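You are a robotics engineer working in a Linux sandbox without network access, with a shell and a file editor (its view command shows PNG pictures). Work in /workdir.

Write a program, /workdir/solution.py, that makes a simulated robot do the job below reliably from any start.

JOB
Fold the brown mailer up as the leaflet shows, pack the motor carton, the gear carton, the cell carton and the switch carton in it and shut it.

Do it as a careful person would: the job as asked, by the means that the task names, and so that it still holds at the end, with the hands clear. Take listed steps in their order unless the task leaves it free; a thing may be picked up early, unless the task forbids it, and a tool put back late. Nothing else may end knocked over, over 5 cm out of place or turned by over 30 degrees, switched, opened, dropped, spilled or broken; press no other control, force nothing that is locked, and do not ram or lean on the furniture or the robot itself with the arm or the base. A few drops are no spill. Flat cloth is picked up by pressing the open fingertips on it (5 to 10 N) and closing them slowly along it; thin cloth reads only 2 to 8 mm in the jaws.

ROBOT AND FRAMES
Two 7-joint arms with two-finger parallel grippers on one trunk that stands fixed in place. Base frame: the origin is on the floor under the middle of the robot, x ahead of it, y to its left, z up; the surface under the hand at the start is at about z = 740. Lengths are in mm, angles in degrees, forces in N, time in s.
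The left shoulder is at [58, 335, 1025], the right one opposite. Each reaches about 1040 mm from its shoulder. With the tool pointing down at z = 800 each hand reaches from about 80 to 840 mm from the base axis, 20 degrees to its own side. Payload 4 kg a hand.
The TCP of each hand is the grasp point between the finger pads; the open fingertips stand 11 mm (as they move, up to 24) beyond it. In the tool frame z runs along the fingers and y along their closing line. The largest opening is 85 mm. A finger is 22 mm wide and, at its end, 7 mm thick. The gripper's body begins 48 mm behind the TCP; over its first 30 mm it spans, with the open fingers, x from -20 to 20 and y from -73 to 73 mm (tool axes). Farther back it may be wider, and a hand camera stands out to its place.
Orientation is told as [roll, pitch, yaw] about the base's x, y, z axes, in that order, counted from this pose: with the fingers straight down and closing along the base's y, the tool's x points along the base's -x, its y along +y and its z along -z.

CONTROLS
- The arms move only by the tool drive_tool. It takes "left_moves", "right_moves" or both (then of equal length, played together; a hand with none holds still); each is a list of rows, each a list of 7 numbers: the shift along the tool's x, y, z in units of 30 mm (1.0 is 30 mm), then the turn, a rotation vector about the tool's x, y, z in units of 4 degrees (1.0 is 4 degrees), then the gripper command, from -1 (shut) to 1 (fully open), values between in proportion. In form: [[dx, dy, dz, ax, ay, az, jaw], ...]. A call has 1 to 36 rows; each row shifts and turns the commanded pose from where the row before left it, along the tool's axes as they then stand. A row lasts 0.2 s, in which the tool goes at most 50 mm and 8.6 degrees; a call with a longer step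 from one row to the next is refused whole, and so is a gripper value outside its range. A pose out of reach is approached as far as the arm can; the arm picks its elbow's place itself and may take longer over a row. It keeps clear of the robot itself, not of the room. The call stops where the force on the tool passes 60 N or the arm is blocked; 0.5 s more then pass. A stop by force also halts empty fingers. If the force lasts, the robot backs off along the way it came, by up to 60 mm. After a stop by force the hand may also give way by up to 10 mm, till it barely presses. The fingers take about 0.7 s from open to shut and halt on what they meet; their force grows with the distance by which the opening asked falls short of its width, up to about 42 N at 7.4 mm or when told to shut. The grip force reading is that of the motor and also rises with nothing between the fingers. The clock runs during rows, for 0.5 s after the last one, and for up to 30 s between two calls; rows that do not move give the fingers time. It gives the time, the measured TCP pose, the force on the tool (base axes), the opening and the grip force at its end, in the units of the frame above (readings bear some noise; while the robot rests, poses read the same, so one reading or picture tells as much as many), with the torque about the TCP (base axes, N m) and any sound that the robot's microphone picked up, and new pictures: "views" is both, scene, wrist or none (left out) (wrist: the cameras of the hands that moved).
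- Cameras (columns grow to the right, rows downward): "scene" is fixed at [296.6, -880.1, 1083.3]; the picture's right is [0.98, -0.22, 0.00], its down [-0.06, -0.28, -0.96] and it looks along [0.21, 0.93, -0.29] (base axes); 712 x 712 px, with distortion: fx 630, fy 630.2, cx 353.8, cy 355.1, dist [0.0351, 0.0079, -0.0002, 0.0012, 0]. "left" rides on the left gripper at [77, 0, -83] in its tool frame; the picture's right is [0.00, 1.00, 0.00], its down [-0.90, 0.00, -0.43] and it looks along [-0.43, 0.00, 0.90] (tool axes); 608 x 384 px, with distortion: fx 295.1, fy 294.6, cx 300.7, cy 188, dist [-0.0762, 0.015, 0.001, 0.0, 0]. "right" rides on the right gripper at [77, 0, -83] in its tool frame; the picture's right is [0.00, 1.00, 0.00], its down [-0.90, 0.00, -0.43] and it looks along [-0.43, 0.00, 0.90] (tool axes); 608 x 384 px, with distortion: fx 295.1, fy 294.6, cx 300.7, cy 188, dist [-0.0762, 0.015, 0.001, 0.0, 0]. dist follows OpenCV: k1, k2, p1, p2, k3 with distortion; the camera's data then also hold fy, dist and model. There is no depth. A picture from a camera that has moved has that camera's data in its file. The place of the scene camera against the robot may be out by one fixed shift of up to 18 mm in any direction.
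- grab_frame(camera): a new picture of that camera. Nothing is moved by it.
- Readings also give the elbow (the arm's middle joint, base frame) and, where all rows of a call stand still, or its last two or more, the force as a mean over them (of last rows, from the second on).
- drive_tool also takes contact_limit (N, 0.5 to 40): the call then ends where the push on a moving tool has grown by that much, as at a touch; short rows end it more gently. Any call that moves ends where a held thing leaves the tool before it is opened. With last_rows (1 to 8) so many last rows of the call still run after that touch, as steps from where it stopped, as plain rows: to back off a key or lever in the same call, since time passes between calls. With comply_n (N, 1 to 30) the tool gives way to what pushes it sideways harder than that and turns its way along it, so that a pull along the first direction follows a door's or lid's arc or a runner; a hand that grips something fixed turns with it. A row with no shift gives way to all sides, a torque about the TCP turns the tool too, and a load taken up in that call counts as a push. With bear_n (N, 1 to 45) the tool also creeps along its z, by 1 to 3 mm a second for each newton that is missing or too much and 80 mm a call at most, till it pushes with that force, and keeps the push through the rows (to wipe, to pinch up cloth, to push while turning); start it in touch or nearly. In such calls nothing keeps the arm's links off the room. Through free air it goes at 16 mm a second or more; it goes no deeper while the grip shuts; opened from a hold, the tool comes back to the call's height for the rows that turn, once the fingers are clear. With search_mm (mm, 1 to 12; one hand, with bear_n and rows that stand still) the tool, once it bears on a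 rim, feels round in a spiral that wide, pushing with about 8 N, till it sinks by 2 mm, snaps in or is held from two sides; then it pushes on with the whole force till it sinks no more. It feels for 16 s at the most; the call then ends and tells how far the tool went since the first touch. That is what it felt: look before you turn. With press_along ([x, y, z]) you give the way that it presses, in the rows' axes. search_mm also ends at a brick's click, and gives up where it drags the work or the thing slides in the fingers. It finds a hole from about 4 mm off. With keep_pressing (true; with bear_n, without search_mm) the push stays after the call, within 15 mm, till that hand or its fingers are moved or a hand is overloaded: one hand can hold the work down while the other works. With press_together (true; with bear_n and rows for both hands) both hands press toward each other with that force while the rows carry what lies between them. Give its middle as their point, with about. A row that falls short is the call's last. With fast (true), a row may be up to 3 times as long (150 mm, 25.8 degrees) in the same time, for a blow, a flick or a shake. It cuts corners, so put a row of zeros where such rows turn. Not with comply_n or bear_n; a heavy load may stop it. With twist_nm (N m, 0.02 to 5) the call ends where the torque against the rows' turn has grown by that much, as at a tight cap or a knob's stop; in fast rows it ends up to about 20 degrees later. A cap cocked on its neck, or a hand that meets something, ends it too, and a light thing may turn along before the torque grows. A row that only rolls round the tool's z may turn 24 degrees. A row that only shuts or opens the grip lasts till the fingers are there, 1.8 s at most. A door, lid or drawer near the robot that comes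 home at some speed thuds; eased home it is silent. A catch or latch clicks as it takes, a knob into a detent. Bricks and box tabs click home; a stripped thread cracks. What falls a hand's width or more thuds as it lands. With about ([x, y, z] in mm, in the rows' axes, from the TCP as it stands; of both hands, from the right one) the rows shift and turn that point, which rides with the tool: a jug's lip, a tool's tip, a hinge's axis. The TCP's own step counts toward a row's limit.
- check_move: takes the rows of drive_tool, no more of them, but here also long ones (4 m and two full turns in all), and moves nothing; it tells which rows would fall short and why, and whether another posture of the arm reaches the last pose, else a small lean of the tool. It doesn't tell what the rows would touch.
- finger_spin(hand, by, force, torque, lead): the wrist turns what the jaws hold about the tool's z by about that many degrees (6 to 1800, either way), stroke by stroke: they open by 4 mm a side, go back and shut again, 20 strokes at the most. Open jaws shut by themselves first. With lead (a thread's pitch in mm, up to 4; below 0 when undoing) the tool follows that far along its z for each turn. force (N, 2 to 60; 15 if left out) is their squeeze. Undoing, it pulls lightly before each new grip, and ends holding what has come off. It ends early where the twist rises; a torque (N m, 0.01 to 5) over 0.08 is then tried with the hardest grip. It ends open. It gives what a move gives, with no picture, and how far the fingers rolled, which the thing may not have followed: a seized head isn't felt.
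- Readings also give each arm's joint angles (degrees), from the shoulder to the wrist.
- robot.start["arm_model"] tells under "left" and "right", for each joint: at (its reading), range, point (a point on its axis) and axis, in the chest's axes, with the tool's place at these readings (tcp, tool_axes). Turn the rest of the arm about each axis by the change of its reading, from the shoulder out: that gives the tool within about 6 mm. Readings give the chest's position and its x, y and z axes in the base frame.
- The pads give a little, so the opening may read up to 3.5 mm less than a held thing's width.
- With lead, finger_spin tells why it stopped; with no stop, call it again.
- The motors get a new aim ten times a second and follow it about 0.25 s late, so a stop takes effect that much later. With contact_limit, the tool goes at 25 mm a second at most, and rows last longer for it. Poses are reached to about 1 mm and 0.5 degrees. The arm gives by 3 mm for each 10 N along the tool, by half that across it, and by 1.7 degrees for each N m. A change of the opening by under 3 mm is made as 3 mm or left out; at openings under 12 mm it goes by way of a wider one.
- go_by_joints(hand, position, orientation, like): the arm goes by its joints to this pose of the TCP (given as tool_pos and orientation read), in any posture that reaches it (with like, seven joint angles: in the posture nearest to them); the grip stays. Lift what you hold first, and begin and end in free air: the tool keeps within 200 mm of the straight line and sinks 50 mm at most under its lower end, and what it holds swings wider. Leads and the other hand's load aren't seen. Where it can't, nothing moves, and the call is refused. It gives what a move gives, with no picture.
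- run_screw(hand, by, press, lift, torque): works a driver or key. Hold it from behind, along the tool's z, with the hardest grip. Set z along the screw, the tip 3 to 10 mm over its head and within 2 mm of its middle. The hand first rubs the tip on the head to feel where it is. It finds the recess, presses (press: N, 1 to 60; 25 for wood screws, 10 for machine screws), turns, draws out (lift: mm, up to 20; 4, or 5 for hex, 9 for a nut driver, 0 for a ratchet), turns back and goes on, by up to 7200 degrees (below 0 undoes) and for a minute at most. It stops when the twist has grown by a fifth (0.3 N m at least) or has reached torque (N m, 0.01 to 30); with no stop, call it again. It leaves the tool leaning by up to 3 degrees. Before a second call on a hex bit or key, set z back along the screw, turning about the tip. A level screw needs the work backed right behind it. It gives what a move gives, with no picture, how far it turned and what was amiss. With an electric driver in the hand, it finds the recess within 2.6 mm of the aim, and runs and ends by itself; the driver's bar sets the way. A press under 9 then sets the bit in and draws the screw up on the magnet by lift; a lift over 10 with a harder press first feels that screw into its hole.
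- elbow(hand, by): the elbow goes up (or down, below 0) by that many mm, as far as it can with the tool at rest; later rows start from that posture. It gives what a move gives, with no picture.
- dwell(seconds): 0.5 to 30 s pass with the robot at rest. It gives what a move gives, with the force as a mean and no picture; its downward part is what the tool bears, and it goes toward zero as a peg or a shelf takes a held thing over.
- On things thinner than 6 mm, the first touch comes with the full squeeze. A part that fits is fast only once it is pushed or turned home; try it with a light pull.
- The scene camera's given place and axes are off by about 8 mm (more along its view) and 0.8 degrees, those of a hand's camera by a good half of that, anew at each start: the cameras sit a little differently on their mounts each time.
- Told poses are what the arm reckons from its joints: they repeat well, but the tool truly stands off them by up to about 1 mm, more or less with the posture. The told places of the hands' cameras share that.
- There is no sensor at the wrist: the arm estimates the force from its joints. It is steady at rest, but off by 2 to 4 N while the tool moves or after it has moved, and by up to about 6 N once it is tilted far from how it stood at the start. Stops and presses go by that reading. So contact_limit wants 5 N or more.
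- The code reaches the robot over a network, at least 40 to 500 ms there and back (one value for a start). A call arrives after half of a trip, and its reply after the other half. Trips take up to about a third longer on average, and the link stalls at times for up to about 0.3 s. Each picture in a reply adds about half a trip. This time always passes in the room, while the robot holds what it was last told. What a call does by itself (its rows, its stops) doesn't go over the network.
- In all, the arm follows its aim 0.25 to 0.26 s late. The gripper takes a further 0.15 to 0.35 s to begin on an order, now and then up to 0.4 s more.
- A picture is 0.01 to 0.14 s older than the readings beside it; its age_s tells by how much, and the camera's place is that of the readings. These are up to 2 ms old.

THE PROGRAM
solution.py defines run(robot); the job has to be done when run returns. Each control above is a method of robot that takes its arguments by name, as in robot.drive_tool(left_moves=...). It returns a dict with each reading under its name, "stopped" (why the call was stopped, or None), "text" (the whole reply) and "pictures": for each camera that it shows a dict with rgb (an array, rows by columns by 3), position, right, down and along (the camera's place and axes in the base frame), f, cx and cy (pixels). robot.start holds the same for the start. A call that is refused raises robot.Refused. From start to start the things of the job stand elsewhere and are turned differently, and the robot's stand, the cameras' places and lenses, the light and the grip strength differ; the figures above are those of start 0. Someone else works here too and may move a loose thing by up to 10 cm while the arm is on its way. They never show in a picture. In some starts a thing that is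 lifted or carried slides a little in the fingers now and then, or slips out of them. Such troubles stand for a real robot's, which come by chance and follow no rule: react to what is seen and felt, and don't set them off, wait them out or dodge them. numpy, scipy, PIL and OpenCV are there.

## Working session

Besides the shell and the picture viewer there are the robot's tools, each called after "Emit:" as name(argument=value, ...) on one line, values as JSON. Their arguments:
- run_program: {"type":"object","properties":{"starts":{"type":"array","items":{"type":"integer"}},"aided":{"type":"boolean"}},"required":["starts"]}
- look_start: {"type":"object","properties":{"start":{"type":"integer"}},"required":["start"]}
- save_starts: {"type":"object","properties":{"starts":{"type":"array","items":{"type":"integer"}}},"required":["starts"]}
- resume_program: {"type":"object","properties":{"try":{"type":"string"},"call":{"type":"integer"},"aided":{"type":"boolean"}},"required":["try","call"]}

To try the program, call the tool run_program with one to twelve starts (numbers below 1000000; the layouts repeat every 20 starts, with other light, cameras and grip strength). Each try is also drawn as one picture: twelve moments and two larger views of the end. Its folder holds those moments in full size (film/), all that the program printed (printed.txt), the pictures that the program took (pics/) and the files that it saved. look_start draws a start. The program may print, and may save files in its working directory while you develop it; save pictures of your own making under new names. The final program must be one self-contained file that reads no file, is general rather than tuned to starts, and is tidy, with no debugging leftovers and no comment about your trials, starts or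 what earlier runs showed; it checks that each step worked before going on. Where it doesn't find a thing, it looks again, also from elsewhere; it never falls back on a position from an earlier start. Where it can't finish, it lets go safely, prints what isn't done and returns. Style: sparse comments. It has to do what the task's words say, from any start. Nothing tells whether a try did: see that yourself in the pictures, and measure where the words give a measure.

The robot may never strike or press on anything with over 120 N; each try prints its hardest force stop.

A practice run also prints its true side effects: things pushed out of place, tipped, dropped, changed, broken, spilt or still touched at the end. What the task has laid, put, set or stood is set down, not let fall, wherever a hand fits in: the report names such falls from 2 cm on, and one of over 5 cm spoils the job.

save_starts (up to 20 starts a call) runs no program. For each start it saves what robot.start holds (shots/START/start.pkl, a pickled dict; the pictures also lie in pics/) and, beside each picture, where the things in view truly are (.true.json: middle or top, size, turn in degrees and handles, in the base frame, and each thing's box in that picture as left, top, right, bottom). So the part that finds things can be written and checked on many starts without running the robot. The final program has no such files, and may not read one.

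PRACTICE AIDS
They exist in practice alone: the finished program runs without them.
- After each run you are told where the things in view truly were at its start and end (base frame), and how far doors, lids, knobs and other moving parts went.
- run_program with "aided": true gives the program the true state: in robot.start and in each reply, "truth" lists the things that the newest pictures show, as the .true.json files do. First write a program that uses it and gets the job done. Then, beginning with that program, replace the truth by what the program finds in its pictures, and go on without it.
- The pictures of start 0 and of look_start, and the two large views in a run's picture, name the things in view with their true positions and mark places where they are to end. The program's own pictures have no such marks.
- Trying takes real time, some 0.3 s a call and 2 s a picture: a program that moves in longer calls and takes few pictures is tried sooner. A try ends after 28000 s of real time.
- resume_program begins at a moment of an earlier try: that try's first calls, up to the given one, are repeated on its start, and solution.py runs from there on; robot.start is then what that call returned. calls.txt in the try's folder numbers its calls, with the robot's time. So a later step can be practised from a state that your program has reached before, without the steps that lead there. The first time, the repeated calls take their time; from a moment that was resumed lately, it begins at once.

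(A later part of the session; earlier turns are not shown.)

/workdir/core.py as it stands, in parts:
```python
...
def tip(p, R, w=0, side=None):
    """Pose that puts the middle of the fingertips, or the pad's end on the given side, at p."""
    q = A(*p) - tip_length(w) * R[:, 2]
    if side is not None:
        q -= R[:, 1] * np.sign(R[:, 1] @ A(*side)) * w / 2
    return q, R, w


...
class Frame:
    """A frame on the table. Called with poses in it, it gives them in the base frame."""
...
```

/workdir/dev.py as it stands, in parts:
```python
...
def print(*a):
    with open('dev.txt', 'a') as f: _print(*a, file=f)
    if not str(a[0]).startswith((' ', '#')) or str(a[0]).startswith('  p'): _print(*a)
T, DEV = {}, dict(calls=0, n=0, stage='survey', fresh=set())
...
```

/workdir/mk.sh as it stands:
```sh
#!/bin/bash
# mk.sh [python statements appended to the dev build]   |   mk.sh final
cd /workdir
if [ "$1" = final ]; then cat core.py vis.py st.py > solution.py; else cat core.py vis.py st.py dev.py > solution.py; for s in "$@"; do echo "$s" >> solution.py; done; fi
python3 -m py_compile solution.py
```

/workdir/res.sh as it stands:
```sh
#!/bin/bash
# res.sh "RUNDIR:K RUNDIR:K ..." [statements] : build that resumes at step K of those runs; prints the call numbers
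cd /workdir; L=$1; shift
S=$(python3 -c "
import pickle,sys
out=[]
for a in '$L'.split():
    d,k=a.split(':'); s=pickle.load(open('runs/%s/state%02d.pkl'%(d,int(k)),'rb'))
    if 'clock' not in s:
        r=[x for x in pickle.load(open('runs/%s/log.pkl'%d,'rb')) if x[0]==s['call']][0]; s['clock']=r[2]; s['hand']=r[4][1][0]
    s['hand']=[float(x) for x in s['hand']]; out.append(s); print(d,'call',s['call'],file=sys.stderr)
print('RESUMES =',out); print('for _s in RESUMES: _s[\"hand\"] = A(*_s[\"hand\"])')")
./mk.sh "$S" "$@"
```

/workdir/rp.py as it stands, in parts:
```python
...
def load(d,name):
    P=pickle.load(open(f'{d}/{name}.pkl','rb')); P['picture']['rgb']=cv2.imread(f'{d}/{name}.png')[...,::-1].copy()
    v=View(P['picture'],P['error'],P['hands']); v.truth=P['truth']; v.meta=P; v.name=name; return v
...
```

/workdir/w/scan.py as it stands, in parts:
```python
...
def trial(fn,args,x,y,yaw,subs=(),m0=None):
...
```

```bash
cd /workdir && cat chk.py mock.py w/scan.py lg.py; ls runs | tail -20
```

```text
import numpy as np, pickle, cv2
from scipy.spatial.transform import Rotation as Rot
from scipy.spatial import cKDTree
from scipy.optimize import least_squares
from lib import A, rx, ry, rz, R0
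AM = pickle.load(open('/workdir/shots/14/start.pkl','rb'))['arm_model']; CH = A(0,0,1024.8)
def fk(h, q):
    m = AM[h]; R = np.eye(3); t = np.zeros(3); pts=[]
    for i in range(7):
        p = np.array(m['point'][i]); pts.append(R@p+t+CH)
        Q = Rot.from_rotvec(np.array(m['axis'][i])*np.radians(q[i]-m['at'][i])).as_matrix()
        t = t + R@(p-Q@p); R = R@Q
    return R@np.array(m['tcp'])+t+CH, R@np.array(m['tool_axes']).T, pts
def ik(h, p, R, q0=None, margin=3):
    m = AM[h]; q0 = np.array(m['at'] if q0 is None else q0, float); rg = np.array(m['range']); lo, hi = rg[:,0]+margin, rg[:,1]-margin
    q0 = np.clip(q0, lo+.1, hi-.1)
    def f(q):
        a, B, _ = fk(h, q); return np.r_[a-p, Rot.from_matrix(R.T@B).as_rotvec()*200, (q-q0)*0.01]
    r = least_squares(f, q0, bounds=(lo,hi), max_nfev=60)
    return r.x, np.linalg.norm(r.fun[:6])
def prism(poly, x0, x1, s=2.5):
    poly = cv2.convexHull(np.array(poly,np.float32))[:,0].astype(float); out=[]
    for a,b in zip(poly, np.roll(poly,-1,0)):
        for t in np.linspace(0,1,int(np.linalg.norm(b-a)/s)+2)[:-1]:
            for x in np.linspace(x0,x1,int((x1-x0)/s)+2): out.append((x,*(a+(b-a)*t)))
    lo,hi=poly.min(0),poly.max(0)
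    for y in np.arange(lo[0],hi[0],s*1.5):
        for z in np.arange(lo[1],hi[1],s*1.5):
            if cv2.pointPolygonTest(poly.astype(np.float32),(float(y),float(z)),False)>=0: out+= [(x0,y,z),(x1,y,z)]
    return np.array(out)
circ=lambda c,r:[(c[0]+r*np.cos(t),c[1]+r*np.sin(t)) for t in np.linspace(0,6.283,9)[:-1]]
rect=lambda a,b,c,d:[(a,c),(b,c),(b,d),(a,d)]
def cyl(r,z0,z1,s=4): return np.array([(r*np.cos(t),r*np.sin(t),z) for t in np.arange(0,6.283,s/r) for z in np.arange(z0,z1+.1,s)])
_G={}
def tiplen(w):
    return 60.9+np.sqrt(57.5**2-(w/2+7.5-13.2)**2)+44.5-138.4
def grip(w):
    w=round(w)
    if w in _G: return _G[w]
    h=w/2; yj=h+7.5; th=np.arccos((yj-13.2)/57.5); zj=60.9+57.5*np.sin(th); d=th-np.radians(49.9)
    de=(30.6+31.5*np.cos(d)+3.8*np.sin(d),54.9+31.5*np.sin(d)-3.8*np.cos(d))
    P={'pad':prism([(h,zj+44.5),(h+6,zj+44.5),(h+13,zj+39),(h+14,zj+7),(h,zj+7)],-11,11,2),
       'link':np.vstack([prism(circ((yj,zj),6)+circ((yj+18,zj-6.5),6)+circ(de,7)+circ((30.6,54.9),7),-14,14),prism(circ((13.2,60.9),6)+circ((yj,zj),6),-19.5,19.5)])}
    for k in P: P[k]=np.vstack([P[k],P[k]*[1,-1,1]])
    P['base']=np.vstack([prism(rect(-38,38,45,75),-24,24,3),cyl(38,0,55)]); P['wrist']=np.vstack([cyl(46,-170,0,6),prism(rect(-45,45,-35,-10),0,78,6)])
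    P['cam']=np.vstack([prism(rect(-22,22,25,66),58,102,4),prism(rect(-8,8,10,40),35,70,4)]); P['box']=prism(rect(-20,20,22,68),-57,-33,3)
    _G[w]={k:v-[0,0,138.4] for k,v in P.items()}; return _G[w]
def T(R=np.eye(3),t=(0,0,0)):
    M=np.eye(4); M[:3,:3]=R; M[:3,3]=t; return M
def hinge(p,ax,a):
    R=Rot.from_rotvec(np.array(ax,float)*np.radians(a)).as_matrix(); p=np.array(p,float); return T(R,p-R@p)
def panels(J, base=np.eye(4)):
    g=lambda k:J.get(k,0); F=base@T(t=(0,0,1.4)); P={'floor':(F,rect(-88,88,-56.5,56.5))}
    f=F@hinge((0,-56.5,0),(-1,0,0),g('f')); b=F@hinge((0,56.5,0),(1,0,0),g('b')); l=b@hinge((0,114.7,0),(1,0,0),g('l'))
    P['f']=(f,rect(-85,85,-113.5,-56.5)); P['b']=(b,rect(-85,85,56.5,114.7)); P['l']=(l,rect(-77.2,77.2,114.7,224.4))
    P['t']=(l@hinge((0,224.4,0),(1,0,0),g('t')),rect(-73,73,224.4,275.5))
    for s,n in((1,'R'),(-1,'L')):
        m=lambda q:[(s*a,c) for a,c in q]; ear=[(85,58.5),(139,58.5),(139,98),(112,112),(85,113)]
        P['fe'+n]=(f@hinge((85*s,0,0),(0,-s,0),g('fe'+n)),m([(a,-c) for a,c in ear])); P['be'+n]=(b@hinge((85*s,0,0),(0,-s,0),g('be'+n)),m(ear))
        P['w'+n]=(l@hinge((77.2*s,0,0),(0,-s,0),g('w'+n)),m([(77.2,117),(100,130),(115,147),(127,168),(127,203),(77.2,220)]))
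        o=F@hinge((88.2*s,0,0),(0,-s,0),g('o'+n)); t=o@hinge((146.2*s,0,0),(0,-s,0),g('p'+n)); i=t@hinge((153.1*s,0,0),(0,-s,0),g('i'+n))
        P['o'+n]=(o,m(rect(88.2,146.2,-58,58))); P['p'+n]=(t,m(rect(146.2,153.1,-55.5,55.5))); P['i'+n]=(i,m([(153.1,-55.5),(210,-52),(210,52),(153.1,55.5)]))
    return P
def pdist(X,M,poly):
    Y=(X-M[:3,3])@M[:3,:3]; poly=np.array(poly,float); c=poly.mean(0); d=np.full(len(Y),-1e9)
    for a,b in zip(poly,np.roll(poly,-1,0)):
        n=A(b[1]-a[1],a[0]-b[0]); n/=np.linalg.norm(n); n*=np.sign(n@(a-c)); d=np.maximum(d,(Y[:,:2]-a)@n)
    e=np.abs(Y[:,2])-1.4
    return np.where((d<0)&(e<0),np.maximum(d,e),np.hypot(np.maximum(d,0),np.maximum(e,0))).min()
def clear(p,R,w,P,lim=10,skip=(),other=None,table=True):
    out=[]
    for k,X in grip(w).items():
        X=X@R.T+p
        if table and X[:,2].min()<lim: out.append(f'{k}-table {X[:,2].min():.0f}')
        for n,(M,poly) in P.items():
            if (k,n) in skip: continue
            d=pdist(X,M,poly)
            if d<lim: out.append(f'{k}-{n} {d:.0f}')
    if other is not None:
        X=np.vstack(list(grip(w).values()))[::3]@R.T+p; Y=np.vstack(list(grip(other[2]).values()))[::3]@other[1].T+other[0]
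        out.append(f'hands {cKDTree(X).query(Y)[0].min():.0f}')
    return ', '.join(out)
def frame(z,x):
    z=np.array(z,float); z/=np.linalg.norm(z); x=np.array(x,float); x-=z*(x@z); x/=np.linalg.norm(x); return np.c_[x,np.cross(z,x),z]
def world(p,R,C=(480,0),yaw=-90): return A(C[0],C[1],740)+rz(yaw)@p, rz(yaw)@R
cs=lambda a:(np.cos(np.radians(a)),np.sin(np.radians(a)))
def jac(h,q):
    m=AM[h]; R=np.eye(3); t=np.zeros(3); ax=[]; pt=[]
    for i in range(7):
        p=np.array(m['point'][i]); a=np.array(m['axis'][i]); ax.append(R@a); pt.append(R@p+t+CH)
        K=np.array([[0,-a[2],a[1]],[a[2],0,-a[0]],[-a[1],a[0],0]]); th=np.radians(q[i]-m['at'][i]); Q=np.eye(3)+np.sin(th)*K+(1-np.cos(th))*K@K
        t=t+R@(p-Q@p); R=R@Q
    P=R@np.array(m['tcp'])+t+CH; ax=np.array(ax)
    return P,R@np.array(m['tool_axes']).T,np.r_[np.cross(ax,P-np.array(pt)).T,ax.T*200]*np.pi/180
def track(h,p,R,q=None):
    m=AM[h]; q=np.array(m['at'] if q is None else q,float); rg=np.array(m['range']); mid=rg.mean(1); half=(rg[:,1]-rg[:,0])/2
    for it in range(150):
        P,B,J=jac(h,q); e=np.r_[p-P,Rot.from_matrix(R@B.T).as_rotvec()*200]; n=np.linalg.norm(e)
        if n<0.3 and it>8: break
        x=(q-mid)/half; Wt=np.diag(np.maximum(1-x**8,0.002)); Ji=Wt@J.T@np.linalg.inv(J@Wt@J.T+0.05*np.eye(6))
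        q=np.clip(q+Ji@(e*min(1,15/max(n,1e-9)))+(np.eye(7)-np.linalg.pinv(J)@J)@(-4*x**7),rg[:,0],rg[:,1])
    return q,n
def armgap(ql,qr):
    def pts(h,q):
        t,Q,J=fk(h,q); c=[np.array(J[i]) for i in (1,3,5)]+[t-Q[:,2]*70]
        return np.vstack([np.linspace(a,b,22) for a,b in zip(c,c[1:])])
    D=np.linalg.norm(pts('left',ql)[:,None]-pts('right',qr),axis=2); i,j=np.unravel_index(D.argmin(),D.shape); return D.min(),round(i/22,1),round(j/22,1)
import sys, pickle, numpy as np, importlib.util
from scipy.spatial.transform import Rotation as Rot
import chk
R0=np.diag([-1.,1,-1])
def where():
    f=sys._getframe(2)
    while f.f_code.co_name in('call','send','go','swing','press','park'): f=f.f_back
    return f'{f.f_code.co_name}:{f.f_lineno}'
class Mock:
    class Refused(Exception): pass
    def __init__(s, n=14):
        s.start=pickle.load(open(f'/workdir/shots/{n}/start.pkl','rb')); s.s=dict(s.start,stopped=None,text=''); s.t=0; s.q={h:s.s[h+'_joint angles'] for h in('left','right')}; s.n=0; s.log=[]; s.gaps=[]; s.worst=[]
        s.P={h:(np.array(s.s[h+'_tool_pos']),Rot.from_euler('xyz',s.s[h+'_orientation'],degrees=True).as_matrix()@R0,85) for h in s.q}
    def drive_tool(s, **k):
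        s.n+=1; n=0; w={}; qs={}; s.at=where()
        for h in s.q:
            rows=k.get(h+'_moves')
            if not rows: continue
            p,R,g=s.P[h]; n=len(rows); worst=0; el=0; j6=j4=999; jump=0
            for r in rows:
                r=np.array(r); assert np.linalg.norm(r[:3])*30<=(150 if k.get('fast') else 50) and np.linalg.norm(r[3:6])*4<=(25.8 if k.get('fast') else 8.6),r
                p=p+R@r[:3]*30; R=R@Rot.from_rotvec(r[3:6]*4,degrees=True).as_matrix(); q,e=chk.track(h,p,R,s.q[h]); jump=float(max(jump,np.abs(q-s.q[h]).max())); s.q[h]=q; el=max(el,max(x[1] for x in chk.fk(h,q)[2][2:])); worst=float(max(worst,e)); j6=float(min(j6,q[5])); j4=float(min(j4,q[3])); g=(r[6]+1)*42.5
                s.log.append((s.n,h,p,R,g)); w.setdefault(h,[]).append((p,R,g)); qs.setdefault(h,[]).append(q)
            s.P[h]=(p,R,g); s.s.update({h+'_tool_pos':p.round(1).tolist(),h+'_orientation':Rot.from_matrix(R@R0.T).as_euler('xyz',degrees=True).tolist(),h+'_joint angles':s.q[h].tolist(),h+'_grip_width':round(g,1)})
            s.worst.append((s.at,h,worst,j4,el,j6,jump))
            bad=bool(h=='left' and el>s.wall-65)
            if worst>1 or jump>30 or bad or j4<22: print(f'[{s.at} {h[0]}',*([f'ik{worst:.0f}',s.q[h].round().astype(int)]*(worst>1)+[f'j4={j4:.0f}']*(j4<22)+[f'jump{jump:.0f}']*(jump>30)+[f'wall{s.wall-el:.0f}']*bad),end='] ')
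        d=999
        for i in range(n):
            Q=[w[h][i] if h in w else s.P[h] for h in s.q]
            if np.linalg.norm(Q[0][0]-Q[1][0])<330:
                X=[np.vstack(list(chk.grip(g).values()))[::7]@R.T+p for p,R,g in Q]; N=[np.concatenate([[k]*len(v) for k,v in chk.grip(g).items()])[::7] for p,R,g in Q]; D,I=chk.cKDTree(X[0]).query(X[1],distance_upper_bound=30); j=D.argmin()
                if D[j]<d: d=D[j]; who=f'row{i} L{N[0][I[j]]} R{N[1][j]}'
        G=min(chk.armgap(*[qs[h][i] if h in qs else s.q[h] for h in s.q]) for i in {*range(0,n,3),n-1}); s.gaps.append((s.at,G[0]))
        if G[0]<125: print(f'[{s.at} arms {G[0]:.0f}]',end=' ')
        if d<12 and 'square' not in s.at: print(f'[{s.at} hands {d:.0f} {who}]',end=' ')
        s.t+=0.2*n+0.8; s.s['clock']=round(s.t,1); return dict(s.s)
    def go_by_joints(s, hand, position, orientation, like):
        h=hand; p=np.array(position); R=Rot.from_euler('xyz',orientation,degrees=True).as_matrix()@R0; s.q[h],e=chk.track(h,p,R,like); (e>1 or np.abs(s.q[h]-like).max()>25 or h=='left' and max(x[1] for x in chk.fk(h,s.q[h])[2][2:])>s.wall-65) and print('[swing',where(),h[0],np.round(like),round(e),end='] '); s.P[h]=(p,R,s.P[h][2]); s.t+=3
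        s.s.update({h+'_tool_pos':position,h+'_orientation':orientation}); return dict(s.s)
    def elbow(s, hand, by): return dict(s.s)
    def dwell(s, seconds): s.t+=seconds; return dict(s.s)
    def grab_frame(s, camera): return dict(s.s)
if __name__=='__main__':
    src=''.join(open(f).read() for f in('core.py','vis.py','st.py'))
    for n in map(int,sys.argv[1:] or [14]):
        g={}; exec(compile(src,'solution.py','exec'),g); L=pickle.load(open('w/lay.pkl','rb'))[n]; Frame=g['Frame']; M=g['Mailer']
        g['Bot'].view=lambda b,h:None; g['Bot'].check_grip=lambda *a:None; M.see=lambda m,v:True; M.search=lambda *a:None
        def fit(m,v,calibrate=False): m.F=Frame(*L['brown mailer']['centre'][:2],L['brown mailer']['yaw']); return 1
        M.fit=fit; g['find_carton']=lambda v,k,*a,**kw:(Frame(*L[k+' carton']['centre'][:2],L[k+' carton']['yaw'],744),1)
        r=Mock(n); r.wall=max(500,L['brown mailer']['centre'][1]+545,565+(min(L[k+' carton']['centre'][1] for k in('motor','switch'))+max(L[k+' carton']['centre'][1] for k in('gear','cell')))/2); print('start',n,end=' '); g['run'](r); print('time',round(r.t))
import sys; sys.path.insert(0,'/workdir')
from mock import *
import io,contextlib
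src=''.join(open('/workdir/'+f).read() for f in('core.py','vis.py','st.py'))
def trial(fn,args,x,y,yaw,subs=(),m0=None):
    t=src
    for a,b in subs: assert a in t,a; t=t.replace(a,b)
    g={}; exec(compile(t,'s','exec'),g); g['Bot'].view=lambda b,h:None; g['Bot'].check_grip=lambda *a:None; g['Mailer'].see=lambda m,v:True
    r=Mock(14); r.wall=max(500,y+545); b=g['Bot'](r); b.home=g['Frame'](*b.home.o[:1],y,-90); m=g['Mailer'](g['Frame'](*(m0 or (x,y,yaw)))); m.angles['outer',1]=m.angles['outer',-1]=42
    with contextlib.redirect_stdout(io.StringIO()):
        g['park'](b,1,-1); g[fn](b,m,*args)
    G=min(r.gaps,key=lambda a:a[1]); W=r.worst
    ik=max(W,key=lambda w:w[2]); j4=min(W,key=lambda w:w[3]); el=max(w[4] for w in W if w[1]=='left'); jp=max(W,key=lambda w:w[6])
    return f"gap{G[1]:.0f}@{G[0].split(':')[1]} ik{ik[2]:.0f} j4={j4[3]:.0f}{j4[1][0]} wall{r.wall-el:.0f} jump{jp[6]:.0f}"
import sys,pickle,glob,numpy as np
# lg.py RUNDIR from to [q]
L=pickle.load(open(glob.glob(f'runs/{sys.argv[1]}*/log.pkl')[0],'rb')); a,b=map(int,sys.argv[2:4]); f=lambda v:' '.join('%.0f'%x for x in v); last={}
for n,at,t,why,H in L:
    if a<=n<=b:
        s=f'{n} {at} t{t:.0f}'
        for h,(p,c,F,w,q,el) in H.items():
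            if h in last and np.allclose(last[h],np.r_[c,w],atol=.4) and np.linalg.norm(F)<5: continue
            s+=f" |{'R' if h>0 else 'L'} {f(p)}"+(f' e[{f(p-c)}]' if 'go_by' not in at and 2<np.linalg.norm(p-c)<70 else '')+(f' F[{f(F)}]' if np.linalg.norm(F)>3 else '')+f' w{w:.1f}'+(f' q[{f(q)}] el{el[1]:.0f}' if len(sys.argv)>4 else '')
        print(s,(why or '')[:60])
    last={h:np.r_[v[1],v[3]] for h,v in H.items()}
034_start27
034_start29
034_start34
034_start41
035_start34
036_start27
037_start34
038_start27
039_start34
040_start29
041_start34
042_start34
043_start41
043_start42
043_start43
043_start44
043_start45
043_start46
043_start48
043_start49
```

```bash
cd /workdir && cat runs/043_start41/dev.txt | tail -20; cat runs/043_start42/dev.txt | tail -14; ./res.sh "043_start41:4 043_start42:4" "USE_TRUTH=False" "PEEK=('square','roll')" "STOP_AFTER=4"
```

```text
  v003 527 -25 -115.3 ag 0.90 err [-0.4  1.6] -0.3 tilt 0 
  home 32.0 [ 8.9  0.2 -4.6  0.1 -0.1  0.2] [ 1.  -0.8  3.5 -0.1  0.2  0.1]
#1 crease_walls call 16 t 29.2
  v007 526 -26 -115.3 ag 0.76 err [-0.7  0.8] -0.3 tilt 0 
  v009 492 32 -88.9 ag 0.96 err [ 0.2 -0.3] 0.1 tilt 0 fw=59 bw=73 l=-3/-0
#2 crease_side-1 call 46 t 97.0
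  v011 494 32 -89.1 ag 0.95 err [0.6 0.4] -0.1 tilt 0 fw=59 bw=72 l=-4/-0 lbe=67/71 lfe=73/74 low=50/49
#3 crease_side1 call 68 t 166.6
  v013 496 32 -88.9 ag 0.93 err [-0.1  0.2] 0.1 tilt 0 fw=60 bw=72 l=-3/-0 lbe=67/71 lfe=72 low=42 rbe=77/70 rfe=81 row=43
#4 lock_first1 call 90 t 233.2
  v015 496 34 -88.2 ag 0.96 err [-0.2 -0.2] -0.2 tilt 0 l=-3/-1 lbe=70/72 lfe=72 low=36 fw=59 bw=80 rbe=65 rfe=82/75 row=48 rwt=41/42 riw=77/65
Not done: locking a side
end t 353.5 calls 132 clicks 0
  v003 506 45 -103.6 ag 0.90 err [-1.   1.4] -0.6 tilt 0 
  home 31.0 [ 5.2 -6.6  4.7 -0.3 -0.9  0.4] [-4.4  0.  -7.3 -0.4  0.5  0.2]
#1 crease_walls call 16 t 46.4
  v007 507 45 -103.3 ag 0.78 err [-0.2  0.8] -0.3 tilt 0 
  v009 493 30 -88.8 ag 0.95 err [-0.2  1.2] -0.8 tilt 0 fw=59 bw=72 l=-3/-0
#2 crease_side-1 call 46 t 126.8
  v011 495 31 -89.2 ag 0.94 err [0.  1.1] -0.2 tilt 0 fw=59 bw=71 l=-4/-0 lbe=67/70 lfe=75/76 low=48/49
#3 crease_side1 call 68 t 205.9
  v013 497 30 -89.5 ag 0.94 err [0.  0.1] -0.5 tilt 0 fw=59 bw=72 l=-4/-0 lbe=64/69 lfe=74 low=44 rbe=71/70 rfe=78 row=47
#4 lock_first1 call 90 t 283.1
  v015 498 32 -89.6 ag 0.96 err [-0.2  0.6] -0.6 tilt 0 l=-3/-1 lbe=68/72 lfe=74/76 low=39 fw=60 bw=79 rbe=69 rfe=79 row=48 rwt=39/41 riw=77/69
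Not done: locking a side
end t 424.1 calls 133 clicks 0043_start41 call 90
043_start42 call 90
```

Emit:
resume_program(try="043_start41", call=90, aided=true)

```text
start 41: the program ran to its end; ended at 340 s after 82 calls; force stops 0; side effects: none; picture: runs/044_start41/film.png
truly, at the start (base frame, mm): brown mailer middle [527.0, -27.0, 741.0], turned -115.0 degrees; motor carton middle [521.0, 388.0, 755.0], turned -96.0 degrees; brown mailer inside top [531.0, -28.0, 743.0], turned -115.0 degrees; gear carton middle [513.0, -403.0, 754.0], turned 161.0 degrees; cell carton middle [542.0, -320.0, 753.0], turned 156.0 degrees; switch carton middle [609.0, 385.0, 753.0], turned -92.0 degrees; brown mailer left front ear middle [497.0, 109.0, 741.0], turned to -0.0 degrees (shut 90.0, open 0.0); brown mailer left inner wall middle [604.0, 138.0, 741.0], turned to 0.0 degrees (shut 90.0, open 0.0); brown mailer left wall top middle [591.0, 109.0, 741.0], turned to 0.0 degrees (shut 90.0, open 0.0); brown mailer left outer wall middle [577.0, 80.0, 741.0], turned to -0.0 degrees (shut 90.0, open 0.0); brown mailer front wall middle [450.0, 10.0, 741.0], turned to 0.0 degrees (shut 90.0, open 0.0); brown mailer left back ear middle [650.0, 37.0, 741.0], turned to 0.0 degrees (shut 90.0, open 0.0); brown mailer right wall top middle [464.0, -162.0, 741.0], turned to 0.0 degrees (shut 90.0, open 0.0); brown mailer right outer wall middle [477.0, -133.0, 741.0], turned to -0.0 degrees (shut 90.0, open 0.0); brown mailer right inner wall middle [450.0, -191.0, 741.0], turned to 0.0 degrees (shut 90.0, open 0.0); brown mailer right front ear middle [404.0, -90.0, 741.0], turned to -0.0 degrees (shut 90.0, open 0.0)
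truly, at the end (base frame, mm): brown mailer middle [496.0, 34.0, 741.0], turned -89.0 degrees; motor carton middle [521.0, 388.0, 755.0], turned -96.0 degrees; brown mailer inside top [500.0, 34.0, 743.0], turned -89.0 degrees; gear carton middle [513.0, -403.0, 754.0], turned 161.0 degrees; cell carton middle [542.0, -320.0, 753.0], turned 156.0 degrees; switch carton middle [609.0, 385.0, 753.0], turned -92.0 degrees; brown mailer left inner wall middle [492.0, 196.0, 798.0], turned to 1.1 degrees (shut 90.0, open 0.0); brown mailer left lid wing middle [553.0, 134.0, 855.0], turned to 0.6 degrees (shut 90.0, open 0.0); brown mailer right lid wing middle [558.0, -63.0, 855.0], turned to -1.4 degrees (shut 90.0, open 0.0); brown mailer left wall top middle [493.0, 171.0, 779.0], turned to 1.0 degrees (shut 90.0, open 0.0); white kit tray middle [528.0, -361.0, 745.0], turned 161.0 degrees; white kit tray middle [565.0, 387.0, 745.0], turned -92.0 degrees; brown mailer tuck flap middle [559.0, 35.0, 935.0], turned to 0.1 degrees (shut 90.0, open 0.0); brown mailer right wall top middle [497.0, -51.0, 800.0], turned to 82.3 degrees (shut 90.0, open 0.0); brown mailer left outer wall middle [493.0, 146.0, 759.0], turned to 36.9 degrees (shut 90.0, open 0.0); brown mailer right outer wall middle [497.0, -55.0, 771.0], turned to 89.6 degrees (shut 90.0, open 0.0)
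truly, parts that move: brown mailer left front ear turns from 90 (shut) to 0 (open) degrees: -0 at the start, -0 to 144.2 on the way, 85.7 at the end; brown mailer left inner wall turns from 90 (shut) to 0 (open) degrees: 0 at the start, 0 to 7.5 on the way, 1.1 at the end; brown mailer left wall top turns from 90 (shut) to 0 (open) degrees: 0 at the start, 0 to 10.3 on the way, 1 at the end; brown mailer left outer wall turns from 90 (shut) to 0 (open) degrees: -0 at the start, -0 to 93.5 on the way, 36.9 at the end; brown mailer front wall turns from 90 (shut) to 0 (open) degrees: 0 at the start, -20.5 to 107.5 on the way, 90.4 at the end; brown mailer left back ear turns from 90 (shut) to 0 (open) degrees: 0 at the start, 0 to 132.9 on the way, 83.6 at the end; brown mailer right wall top turns from 90 (shut) to 0 (open) degrees: 0 at the start, 0 to 99 on the way, 82.3 at the end; brown mailer right outer wall turns from 90 (shut) to 0 (open) degrees: -0 at the start, -2.7 to 93.1 on the way, 89.6 at the end
  p01 square:715 fw=89 bw=70 rfe=85 lbe=71 lfe=85 low=44 [496.0, 33.0, 741.0] -89.0  r w0.0 F[-1  0  0] l w2.8 F[-2 -1  2]
  p02 square:718 fw=89 rbe=70 rfe=86 row=45 lbe=71 lfe=85 low=44 [496.0, 33.0, 742.0] -89.0  r w64.0 F[1 1 0] l w2.8 F[-2 -1  1]
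  p03 square:720 fw=90 rbe=88 rfe=86 row=45 lbe=84 lfe=86 low=43 [496.0, 33.0, 741.0] -89.0  r w65.5 F[-2 -3 20] l w2.8 F[ 0 -2  1]
  p04 square:722 fw=91 bw=89 l=-8 rbe=88 rfe=87 row=45 [496.0, 33.0, 741.0] -89.0  r w65.5 F[-2 -2 20] l w50.5 F[ 0 -2 -2]
  p05 square:725 rbe=89 rfe=88 row=45 lbe=83 lfe=86 low=32 [496.0, 33.0, 741.0] -89.0  r w65.5 F[-2 -1 19] l w34.5 F[-3  0  2]
  p06 square:726 rbe=89 rfe=88 row=45 lbe=90 lfe=91 low=38 [496.0, 33.0, 741.0] -89.0  r w65.5 F[-2 -1 19] l w2.8 F[-2  1  0]
  p07 square:727 fw=91 bw=89 lbe=90 lfe=90 low=39 [497.0, 32.0, 742.0] -89.0  r w63.2 F[1 2 0] l w2.8 F[-1 -1 -1]
  p08 roll:742 fw=91 row=45 lbe=90 lfe=90 low=39 [496.0, 32.0, 742.0] -89.0  r w0.0 F[1 1 0] l w2.8 F[ 0 -2 -1]
  p09 roll:743 rbe=90 rfe=90 row=90 lbe=90 lfe=90 low=39 [496.0, 33.0, 742.0] -89.0  r w50.5 F[ 2 -2  0] l w2.8 F[-1 -1  0]
  p10 roll:744 fw=91 bw=89 rbe=90 rfe=90 row=90 rwt=99 riw=55 lbe=90 lfe=90 low=39 [496.0, 32.0, 742.0] -89.0  r w31.2 F[0 3 1] l w3.2 F[-2 -4  1]
  p11 roll:746 rbe=89 rfe=90 row=89 rwt=77 riw=92 lbe=90 lfe=90 low=39 [497.0, 32.0, 742.0] -89.0 1 r w17.2 F[1 1 0] l w2.8 F[-1 -4  0]
  p12 roll:748 rbe=90 rfe=90 row=90 rwt=78 riw=102 lbe=89 lfe=89 low=39 [497.0, 32.0, 741.0] -88.0  r w16.8 F[1 3 4] l w3.2 F[-1 -4 -1]
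  p13 roll:751 rbe=90 rfe=90 row=90 rwt=80 riw=101 lbe=89 lfe=89 low=39 [497.0, 32.0, 741.0] -88.0  r w16.8 F[1 3 3] l w3.2 F[-1 -4 -1]
  p14 roll:753 rbe=90 rfe=90 row=90 rwt=80 riw=100 lbe=90 lfe=90 low=39 [496.0, 32.0, 742.0] -89.0  r w40.5 F[1 2 1] l w2.8 F[-1 -2 -1]
  p15 roll:755 rbe=90 rfe=90 row=90 rwt=80 riw=100 lbe=90 lfe=90 low=39 [496.0, 32.0, 742.0] -89.0  r w0.0 F[1 1 0] l w2.8 F[-1 -2 -1]
  p16 roll:757 fw=90 bw=89 rwt=82 lbe=90 lfe=90 low=39 [496.0, 32.0, 742.0] -89.0  r w0.0 F[-1  1  0] l w2.8 F[-2 -2 -1]
end t 340.1 calls 172 clicks 2
```

```bash
cd /workdir && python3 lg.py 043_start41 90 132 q; echo; python3 lg.py 044_start41 90 172
```

```text
90 look:519 t233 |R 470 -278 1061 w0.0 q[-2 15 -11 87 3 78 80] el-338 |L 470 343 1061 w0.0 q[-2 14 0 88 -0 78 92] el339 
91 hold_front:571 t238 
92 hold_front:572 t240 |L 414 101 837 w60.5 q[8 29 -32 125 50 19 9] el310 
93 hold_front:573 t242 |L 427 93 791 w2.8 q[21 34 -15 125 61 9 -2] el251 
94 square:715 t243 |L 438 93 793 w2.8 q[-3 46 -45 110 41 35 24] el355 
95 square:717 t246 
96 square:718 t248 |R 510 -61 864 w64.0 q[3 45 -43 88 29 56 39] el-322 
97 square:719 t249 |R 518 -60 825 w64.0 q[4 49 -41 88 32 52 38] el-315 
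98 square:719 t251 |R 497 -54 813 e[2 1 -11] F[-1 -2 14] w66.0 q[6 48 -39 93 33 47 34] el-306 
99 square:720 t252 |R 497 -54 812 F[-3 -3 20] w66.0 q[6 48 -39 93 33 46 34] el-305 
100 square:722 t254 |R 498 -53 812 F[-2 -2 19] w66.0 q[6 48 -39 94 33 46 34] el-305 |L 417 167 898 F[1 -2 -2] w50.5 q[-25 34 -62 112 30 48 38] el438 
101 square:724 t263 |R 498 -53 812 F[-2 -1 19] w66.0 q[6 48 -39 94 33 46 34] el-304 
102 square:725 t265 |R 498 -53 812 F[-3 -1 19] w66.0 q[6 48 -39 94 33 46 34] el-304 |L 492 120 782 w34.5 q[8 52 -46 128 114 58 -141] el291 
103 square:726 t267 |R 498 -53 812 F[-2 -1 19] w66.0 q[6 48 -39 94 33 46 34] el-304 |L 491 118 782 w3.2 q[8 52 -46 127 113 58 -141] el289 
104 square:727 t268 |R 484 -81 855 e[15 33 -58] w63.2 q[1 43 -42 95 29 51 38] el-332 stopped in row 3 (right hand): the held thing left the tool;
105 square:727 t269 |L 491 118 782 w2.8 q[8 52 -46 127 113 58 -141] el289 
106 roll:741 t278 
107 roll:742 t280 |R 499 -159 794 w0.0 q[4 54 20 106 -74 71 -110] el-311 
108 roll:743 t283 |R 498 -87 812 w50.5 q[7 55 14 107 -81 73 -109] el-295 
109 roll:744 t290 |R 497 -43 778 w31.5 q[63 57 54 90 -49 60 -175] el-15 
110 roll:746 t292 |R 498 -49 782 w15.5 q[61 55 52 93 -52 58 -170] el-30 
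111 roll:748 t295 |R 498 -50 781 e[0 3 6] F[0 3 2] w16.0 q[66 60 58 89 -50 64 -175] el0 stopped in row 10 (right hand): the held thing left the tool
112 roll:748 t298 |R 498 -52 779 e[0 2 4] F[0 3 4] w16.5 q[72 71 74 84 -56 75 -175] el47 
113 roll:751 t301 |R 498 -52 779 e[0 2 4] F[0 3 4] w16.5 q[72 71 74 84 -56 75 -175] el47 
114 roll:751 t302 |R 498 -52 775 e[0 1 2] w15.2 q[71 70 73 86 -58 74 -173] el42 stopped in row 4 (right hand): the held thing left the tool;
115 roll:751 t305 |R 498 -52 775 e[0 1 2] F[1 2 4] w16.0 q[72 70 73 85 -57 75 -174] el45 
116 roll:751 t306 |R 498 -52 772 w15.2 q[71 70 72 86 -58 73 -172] el42 stopped in row 6 (right hand): the held thing left the tool;
117 roll:751 t309 
118 roll:751 t313 |R 497 -53 773 e[-0 1 -3] F[0 3 2] w16.8 q[72 71 73 85 -57 74 -174] el46 
119 roll:751 t316 |R 497 -51 769 e[-0 1 -3] w14.8 q[70 68 71 88 -60 72 -170] el37 stopped in row 10 (right hand): the held thing left the tool
120 roll:751 t318 |R 498 -52 773 w16.8 q[72 70 73 85 -56 74 -174] el45 
121 roll:753 t320 |R 497 -52 844 w40.5 q[69 59 74 90 -58 76 -167] el7 
122 roll:755 t321 |R 497 -52 846 w0.0 q[69 59 74 90 -58 76 -167] el6 
123 roll:756 t322 |R 498 -52 832 w0.0 q[69 60 72 90 -59 74 -166] el8 
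124 roll:756 t323 |R 498 -52 824 e[0 0 -7] F[-4 -0 17] w0.0 q[68 60 72 91 -60 74 -166] el9 
125 roll:757 t324 |R 468 -142 932 e[-1 1 -9] w0.0 q[70 47 81 97 -47 79 -160] el-41 
126 leave_side:709 t326 |L 439 188 912 w28.0 q[-11 23 -59 136 90 41 -120] el369 
127 lock_first:766 t339 
128 lock_first:766 t350 |R 470 -278 1060 w0.0 q[0 15 -9 87 2 79 81] el-335 
129 look:519 t352 |R 506 -127 1042 w0.0 q[-5 22 -16 88 -26 67 90] el-350 |L 506 191 1043 w0.0 q[-7 21 -7 89 -29 73 100] el354 
132 look:519 t354 |R 469 -278 1061 w0.0 q[-0 15 -10 87 2 79 81] el-336 |L 470 342 1061 w0.0 q[-3 14 -1 88 -0 78 92] el340 

91 hold_front:571 t238 |R 470 -278 1060 w0.0 |L 401 111 890 w0.0 
92 hold_front:572 t239 |L 414 102 837 w60.5 
93 hold_front:573 t241 |L 426 92 791 w2.8 
94 square:715 t242 |L 439 94 792 w2.8 
98 square:717 t245 
99 square:718 t248 |R 510 -63 864 w64.0 
103 square:719 t249 |R 519 -61 825 w64.0 
104 square:719 t251 |R 498 -56 813 e[2 -1 -11] F[-1 -1 14] w66.0 
105 square:720 t252 |R 498 -55 813 F[-2 -3 20] w65.5 
109 square:722 t255 |R 498 -55 812 F[-2 -2 20] w65.5 |L 416 167 898 w50.5 
113 square:724 t264 |R 498 -54 812 F[-1 -1 19] w65.5 
114 square:725 t265 |R 498 -54 812 F[-2 -1 19] w65.5 |L 491 120 781 F[-3 -0 2] w34.5 
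118 square:726 t267 |R 498 -54 812 F[-2 -1 19] w65.5 |L 491 118 782 w2.8 
122 square:727 t269 |R 486 -76 849 w63.2 stopped in row 3 (right hand): the held thing left the tool;
123 square:727 t270 |L 491 117 782 w2.8 
127 roll:741 t279 
128 roll:742 t281 |R 500 -160 793 w0.0 
132 roll:743 t284 |R 497 -87 812 w50.5 
136 roll:744 t291 |R 497 -43 778 w31.2 
140 roll:746 t294 |R 497 -50 782 w17.2 
144 roll:748 t299 |R 498 -52 780 e[0 2 5] F[1 3 4] w16.8 
148 roll:751 t302 
152 roll:753 t304 |R 497 -56 846 e[-0 -3 3] w40.5 
156 roll:755 t306 |R 497 -56 848 e[-1 -3 2] w0.0 
160 roll:756 t307 |R 498 -55 834 e[0 -3 3] w0.0 
161 roll:756 t308 |R 498 -54 825 e[0 -2 -7] F[-4 -1 17] w0.0 
162 roll:757 t310 |R 468 -142 933 e[-1 1 -9] w0.0 
166 leave_side:709 t312 |L 438 188 911 F[0 -2 -3] w28.0 
167 lock_first:766 t325 
168 lock_first:766 t336 |R 470 -278 1060 w0.0 
169 look:519 t338 |R 505 -128 1041 w0.0 |L 505 192 1041 w0.0 
172 look:519 t340 |R 470 -277 1059 w0.0 |L 470 342 1060 w0.0 
```

```bash
cd /workdir && cat mont.py; python3 mont.py 044_start41 3 - 1.0 p08r p09r p10r p11r p12r p13r 2>&1 | tail -3
```

```text
import sys,glob,os
from PIL import Image,ImageDraw
# usage: mont.py run cols [crop l,t,r,b|-] [scale] names...
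run=sorted(glob.glob(f'runs/{sys.argv[1]}*'))[-1]; cols=int(sys.argv[2]); crop=sys.argv[3]; sc=float(sys.argv[4]); ims=[]
for n in sys.argv[5:]:
    for f in sorted(glob.glob(f'{run}/{n}.png')):
        im=Image.open(f).convert('RGB')
        if crop!='-' and im.size[1]!=384: im=im.crop(tuple(map(int,crop.split(','))))
        s=sc if im.size[1]!=384 or crop=='-' else 1
        im=im.resize((int(im.size[0]*s),int(im.size[1]*s)),Image.LANCZOS); ImageDraw.Draw(im).text((3,3),os.path.basename(f)[:-4],fill=(255,255,0)); ims.append(im)
w=max(i.size[0] for i in ims);h=max(i.size[1] for i in ims)
W=Image.new('RGB',(w*min(cols,len(ims)),h*((len(ims)+cols-1)//cols)))
for k,i in enumerate(ims): W.paste(i,((k%cols)*w,(k//cols)*h))
W.save('w/m.png'); print(run,len(ims),W.size)
runs/044_start41 6 (1824, 768)
```

View /workdir/w/m.png

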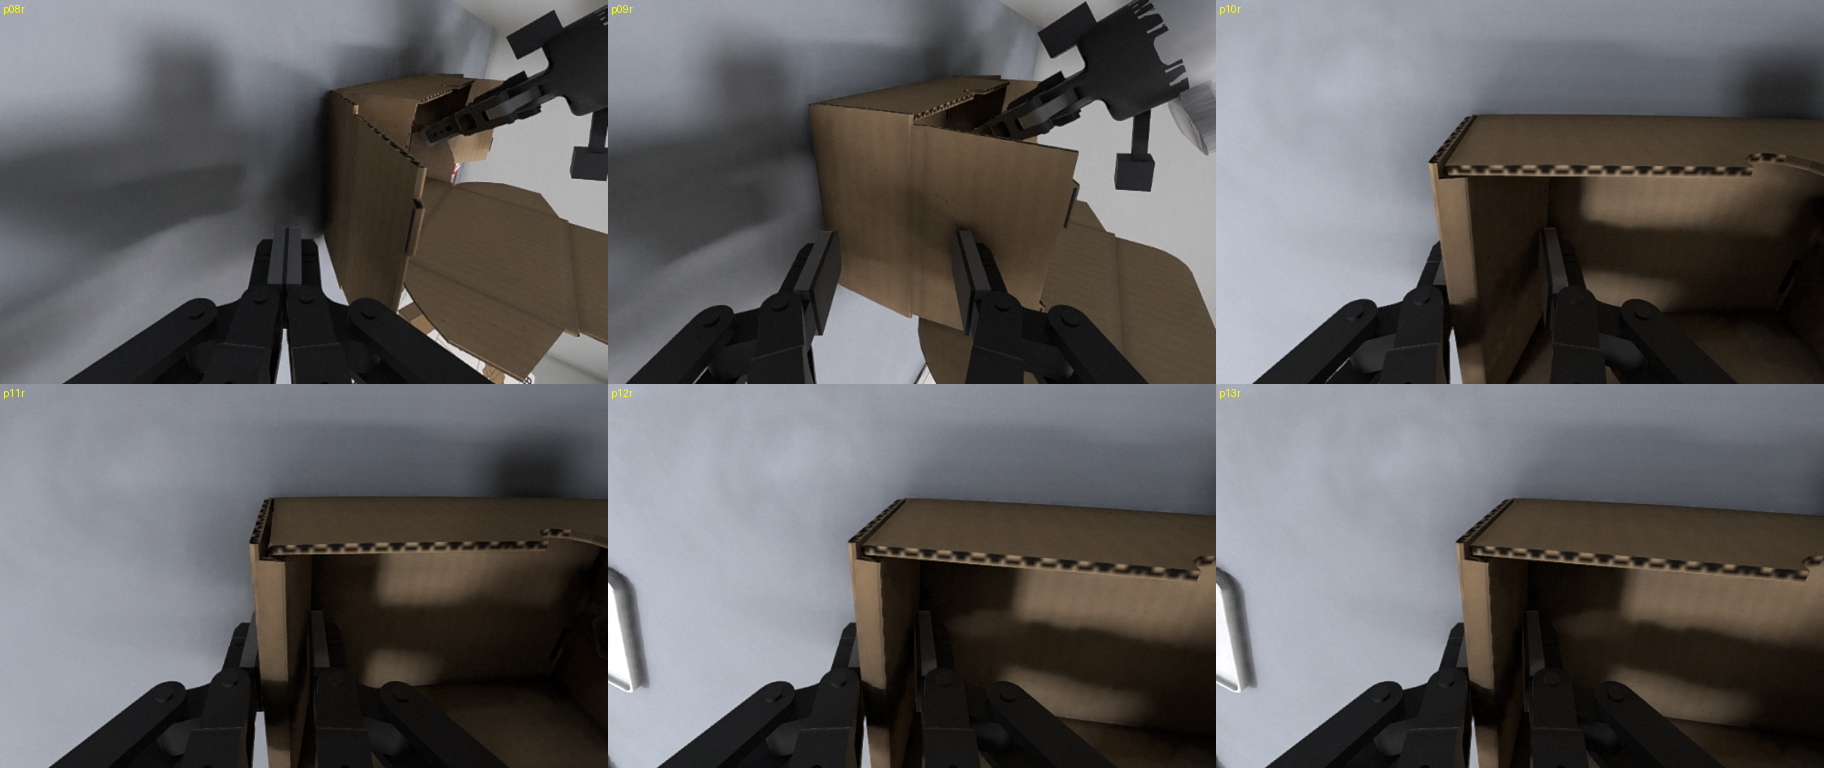

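```bash
cd /workdir/w
python3 - <<'E'
import pickle
L=pickle.load(open('lay.pkl','rb'))
for n in range(20):
    k=[x for x in L[n] if 'leaf' in x or 'stand' in x or 'sheet' in x]
    print(n,[(x,L[n][x].get('centre'),L[n][x].get('size'),L[n][x].get('yaw')) for x in k])
print(list(L[0]))
E
cat > s1.py <<'E'
from scan import *
from multiprocessing import Pool
def f(a): return a,trial(*a)
jobs=[('lock_first',(1,),480,y,-90+d) for y in(-45,75) for d in(0,15,25,35)]+[('lock_second',(-1,),480,y,-90-d) for y in(-45,75) for d in(0,15,25,35)]
for a,r in Pool(8).map(f,jobs): print(a,r)
E
nproc; time python3 s1.py
```

```text
0 []
1 []
2 []
3 []
4 []
5 []
6 []
7 []
8 []
9 []
10 []
11 []
12 []
13 []
14 []
15 []
16 []
17 []
18 []
19 []
['brown mailer', 'motor carton', 'brown mailer inside', 'gear carton', 'cell carton', 'switch carton', 'white kit tray', 'brown mailer right inner wall', 'brown mailer right back ear', 'brown mailer right wall top', 'brown mailer right lid wing', 'brown mailer left front ear', 'brown mailer right outer wall', 'brown mailer left inner wall', 'brown mailer left wall top']
2
('lock_first', (1,), 480, -45, -90) gap27@751 ik0 j4=94r wall60 jump15
('lock_first', (1,), 480, -45, -75) gap7@751 ik0 j4=81r wall79 jump10
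('lock_first', (1,), 480, -45, -65) gap6@751 ik0 j4=62r wall111 jump9
('lock_first', (1,), 480, -45, -55) gap7@748 ik0 j4=38r wall147 jump7
('lock_first', (1,), 480, 75, -90) gap87@751 ik4 j4=76r wall160 jump20
('lock_first', (1,), 480, 75, -75) gap38@751 ik0 j4=76r wall164 jump31
('lock_first', (1,), 480, 75, -65) gap18@751 ik0 j4=66r wall152 jump17
('lock_first', (1,), 480, 75, -55) gap3@751 ik0 j4=41r wall141 jump10
('lock_second', (-1,), 480, -45, -90) gap66@751 ik0 j4=81l wall77 jump9
('lock_second', (-1,), 480, -45, -105) gap31@751 ik0 j4=81l wall93 jump7
('lock_second', (-1,), 480, -45, -115) gap9@751 ik0 j4=66l wall121 jump7
('lock_second', (-1,), 480, -45, -125) gap5@751 ik0 j4=41l wall161 jump6
('lock_second', (-1,), 480, 75, -90) gap25@751 ik0 j4=98l wall77 jump6
('lock_second', (-1,), 480, 75, -105) gap6@751 ik0 j4=78l wall93 jump5
('lock_second', (-1,), 480, 75, -115) gap3@751 ik0 j4=60l wall121 jump5
('lock_second', (-1,), 480, 75, -125) gap6@748 ik0 j4=36l wall161 jump6
real	0m18.288s
user	0m33.571s
sys	0m0.314s
```

```bash
cd /workdir/w && cat > s2.py <<'E'
from scan import *
g={}; exec(compile(src,'s','exec'),g); Frame=g['Frame']; tip=g['tip']; st=g['side_tool']
np.set_printoptions(precision=0,suppress=True,linewidth=200)
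# self-motion family for right arm at several tilts
for yaw in(-90,-110,-70):
  F=Frame(480,0,yaw); print('yaw',yaw)
  for tilt in(59,45,20,0,-16):
    (p,R,w),=F(tip((90,0,30+max(tilt,0)*.8),st(1,tilt),20)); out=[]
    for j1 in(-80,-60,-40,-20,0,20,40):
        q=np.array([j1,40,j1*0.8-10,100,-tilt,60,160.+tilt])
        def miss(r):
            t,Q,_=chk.fk('right',np.r_[j1,r]); return np.r_[t-p,200*Rot.from_matrix(R.T@Q).as_rotvec()]
        s=chk.least_squares(miss,q[1:]); q=np.r_[j1,s.x]; el=chk.fk('right',q)[2][3]
        out.append(f'{j1}: j2={q[1]:.0f} j5={q[4]:.0f} j6={q[5]:.0f} j7={q[6]:.0f} el{el[1]:.0f},{el[2]:.0f}' if s.cost<1 else f'{j1}: -')
    print(' ',tilt,' | '.join(out))
print(chk.AM['right']['range'])
E
python3 s2.py
```

```text
yaw -90
  59 -80: - | -60: - | -40: j2=68 j5=-21 j6=27 j7=208 el-586,1186 | -20: j2=54 j5=-64 j6=49 j7=244 el-451,1276 | 0: j2=51 j5=-77 j6=69 j7=252 el-335,1287 | 20: j2=58 j5=-87 j6=92 j7=255 el-214,1246 | 40: -
  45 -80: - | -60: - | -40: j2=73 j5=45 j6=31 j7=138 el-595,1153 | -20: j2=49 j5=-46 j6=32 j7=221 el-443,1305 | 0: j2=44 j5=-68 j6=49 j7=237 el-335,1329 | 20: j2=46 j5=-79 j6=68 j7=244 el-231,1312 | 40: j2=62 j5=-91 j6=99 j7=246 el-95,1214
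  20 -80: - | -60: - | -40: - | -20: j2=57 j5=49 j6=40 j7=119 el-458,1260 | 0: j2=41 j5=-6 j6=29 j7=167 el-336,1345 | 20: j2=38 j5=-40 j6=36 j7=197 el-247,1357 | 40: j2=42 j5=-61 j6=50 j7=214 el-154,1337
  0 -80: - | -60: - | -40: - | -20: - | 0: j2=54 j5=50 j6=55 j7=110 el-338,1278 | 20: j2=43 j5=15 j6=42 j7=137 el-238,1336 | 40: j2=42 j5=-16 j6=42 j7=164 el-153,1337
  -16 -80: - | -60: - | -40: - | -20: - | 0: - | 20: j2=52 j5=41 j6=66 j7=113 el-223,1284 | 40: j2=47 j5=12 j6=56 j7=134 el-135,1310
yaw -110
  59 -80: - | -60: - | -40: j2=65 j5=-134 j6=20 j7=311 el-579,1208 | -20: j2=51 j5=-111 j6=45 j7=282 el-447,1289 | 0: j2=49 j5=-107 j6=65 j7=273 el-335,1302 | 20: j2=54 j5=-106 j6=86 j7=267 el-220,1272 | 40: j2=74 j5=-110 j6=121 j7=255 el-76,1135
  45 -80: - | -60: - | -40: j2=69 j5=-62 j6=-23 j7=227 el-589,1179 | -20: j2=45 j5=-118 j6=21 j7=275 el-436,1326 | 0: j2=39 j5=-107 j6=39 j7=260 el-335,1352 | 20: j2=40 j5=-104 j6=55 j7=254 el-242,1346 | 40: j2=49 j5=-103 j6=77 j7=248 el-129,1295
  20 -80: - | -60: - | -40: - | -20: j2=56 j5=72 j6=37 j7=72 el-456,1267 | 0: j2=37 j5=12 j6=15 j7=126 el-336,1361 | 20: j2=33 j5=-45 j6=20 j7=180 el-256,1377 | 40: j2=35 j5=-67 j6=33 j7=199 el-179,1369
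  0 -80: - | -60: - | -40: - | -20: - | 0: j2=53 j5=53 j6=55 j7=83 el-338,1281 | 20: j2=41 j5=19 j6=40 j7=111 el-241,1344 | 40: j2=39 j5=-12 j6=39 j7=139 el-162,1349
  -16 -80: - | -60: - | -40: - | -20: - | 0: - | 20: j2=53 j5=35 j6=67 j7=96 el-222,1284 | 40: j2=47 j5=7 j6=60 j7=118 el-135,1309
yaw -70
  59 -80: - | -60: - | -40: - | -20: j2=65 j5=-29 j6=63 j7=218 el-465,1209 | 0: j2=59 j5=-57 j6=80 j7=237 el-335,1241 | 20: j2=65 j5=-78 j6=104 j7=247 el-205,1196 | 40: -
  45 -80: - | -60: - | -40: - | -20: j2=60 j5=-11 j6=52 j7=201 el-461,1237 | 0: j2=52 j5=-45 j6=64 j7=226 el-335,1283 | 20: j2=55 j5=-66 j6=82 j7=239 el-217,1264 | 40: j2=82 j5=-100 j6=126 j7=244 el-70,1077
  20 -80: - | -60: - | -40: - | -20: j2=72 j5=56 j6=63 j7=139 el-476,1163 | 0: j2=47 j5=-2 j6=45 j7=183 el-336,1312 | 20: j2=44 j5=-33 j6=51 j7=208 el-235,1327 | 40: j2=50 j5=-57 j6=66 j7=225 el-128,1295
  0 -80: - | -60: - | -40: - | -20: - | 0: j2=57 j5=50 j6=59 j7=133 el-338,1260 | 20: j2=45 j5=14 j6=46 j7=160 el-234,1323 | 40: j2=45 j5=-18 j6=46 j7=187 el-143,1322
  -16 -80: - | -60: - | -40: - | -20: - | 0: - | 20: j2=52 j5=46 j6=63 j7=129 el-223,1284 | 40: j2=47 j5=17 j6=52 j7=151 el-135,1310
[[-175.0, 175.0], [-126.0, 126.0], [-175.0, 175.0], [2.0, 145.0], [-175.0, 175.0], [-117.0, 117.0], [-175.0, 175.0]]
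```

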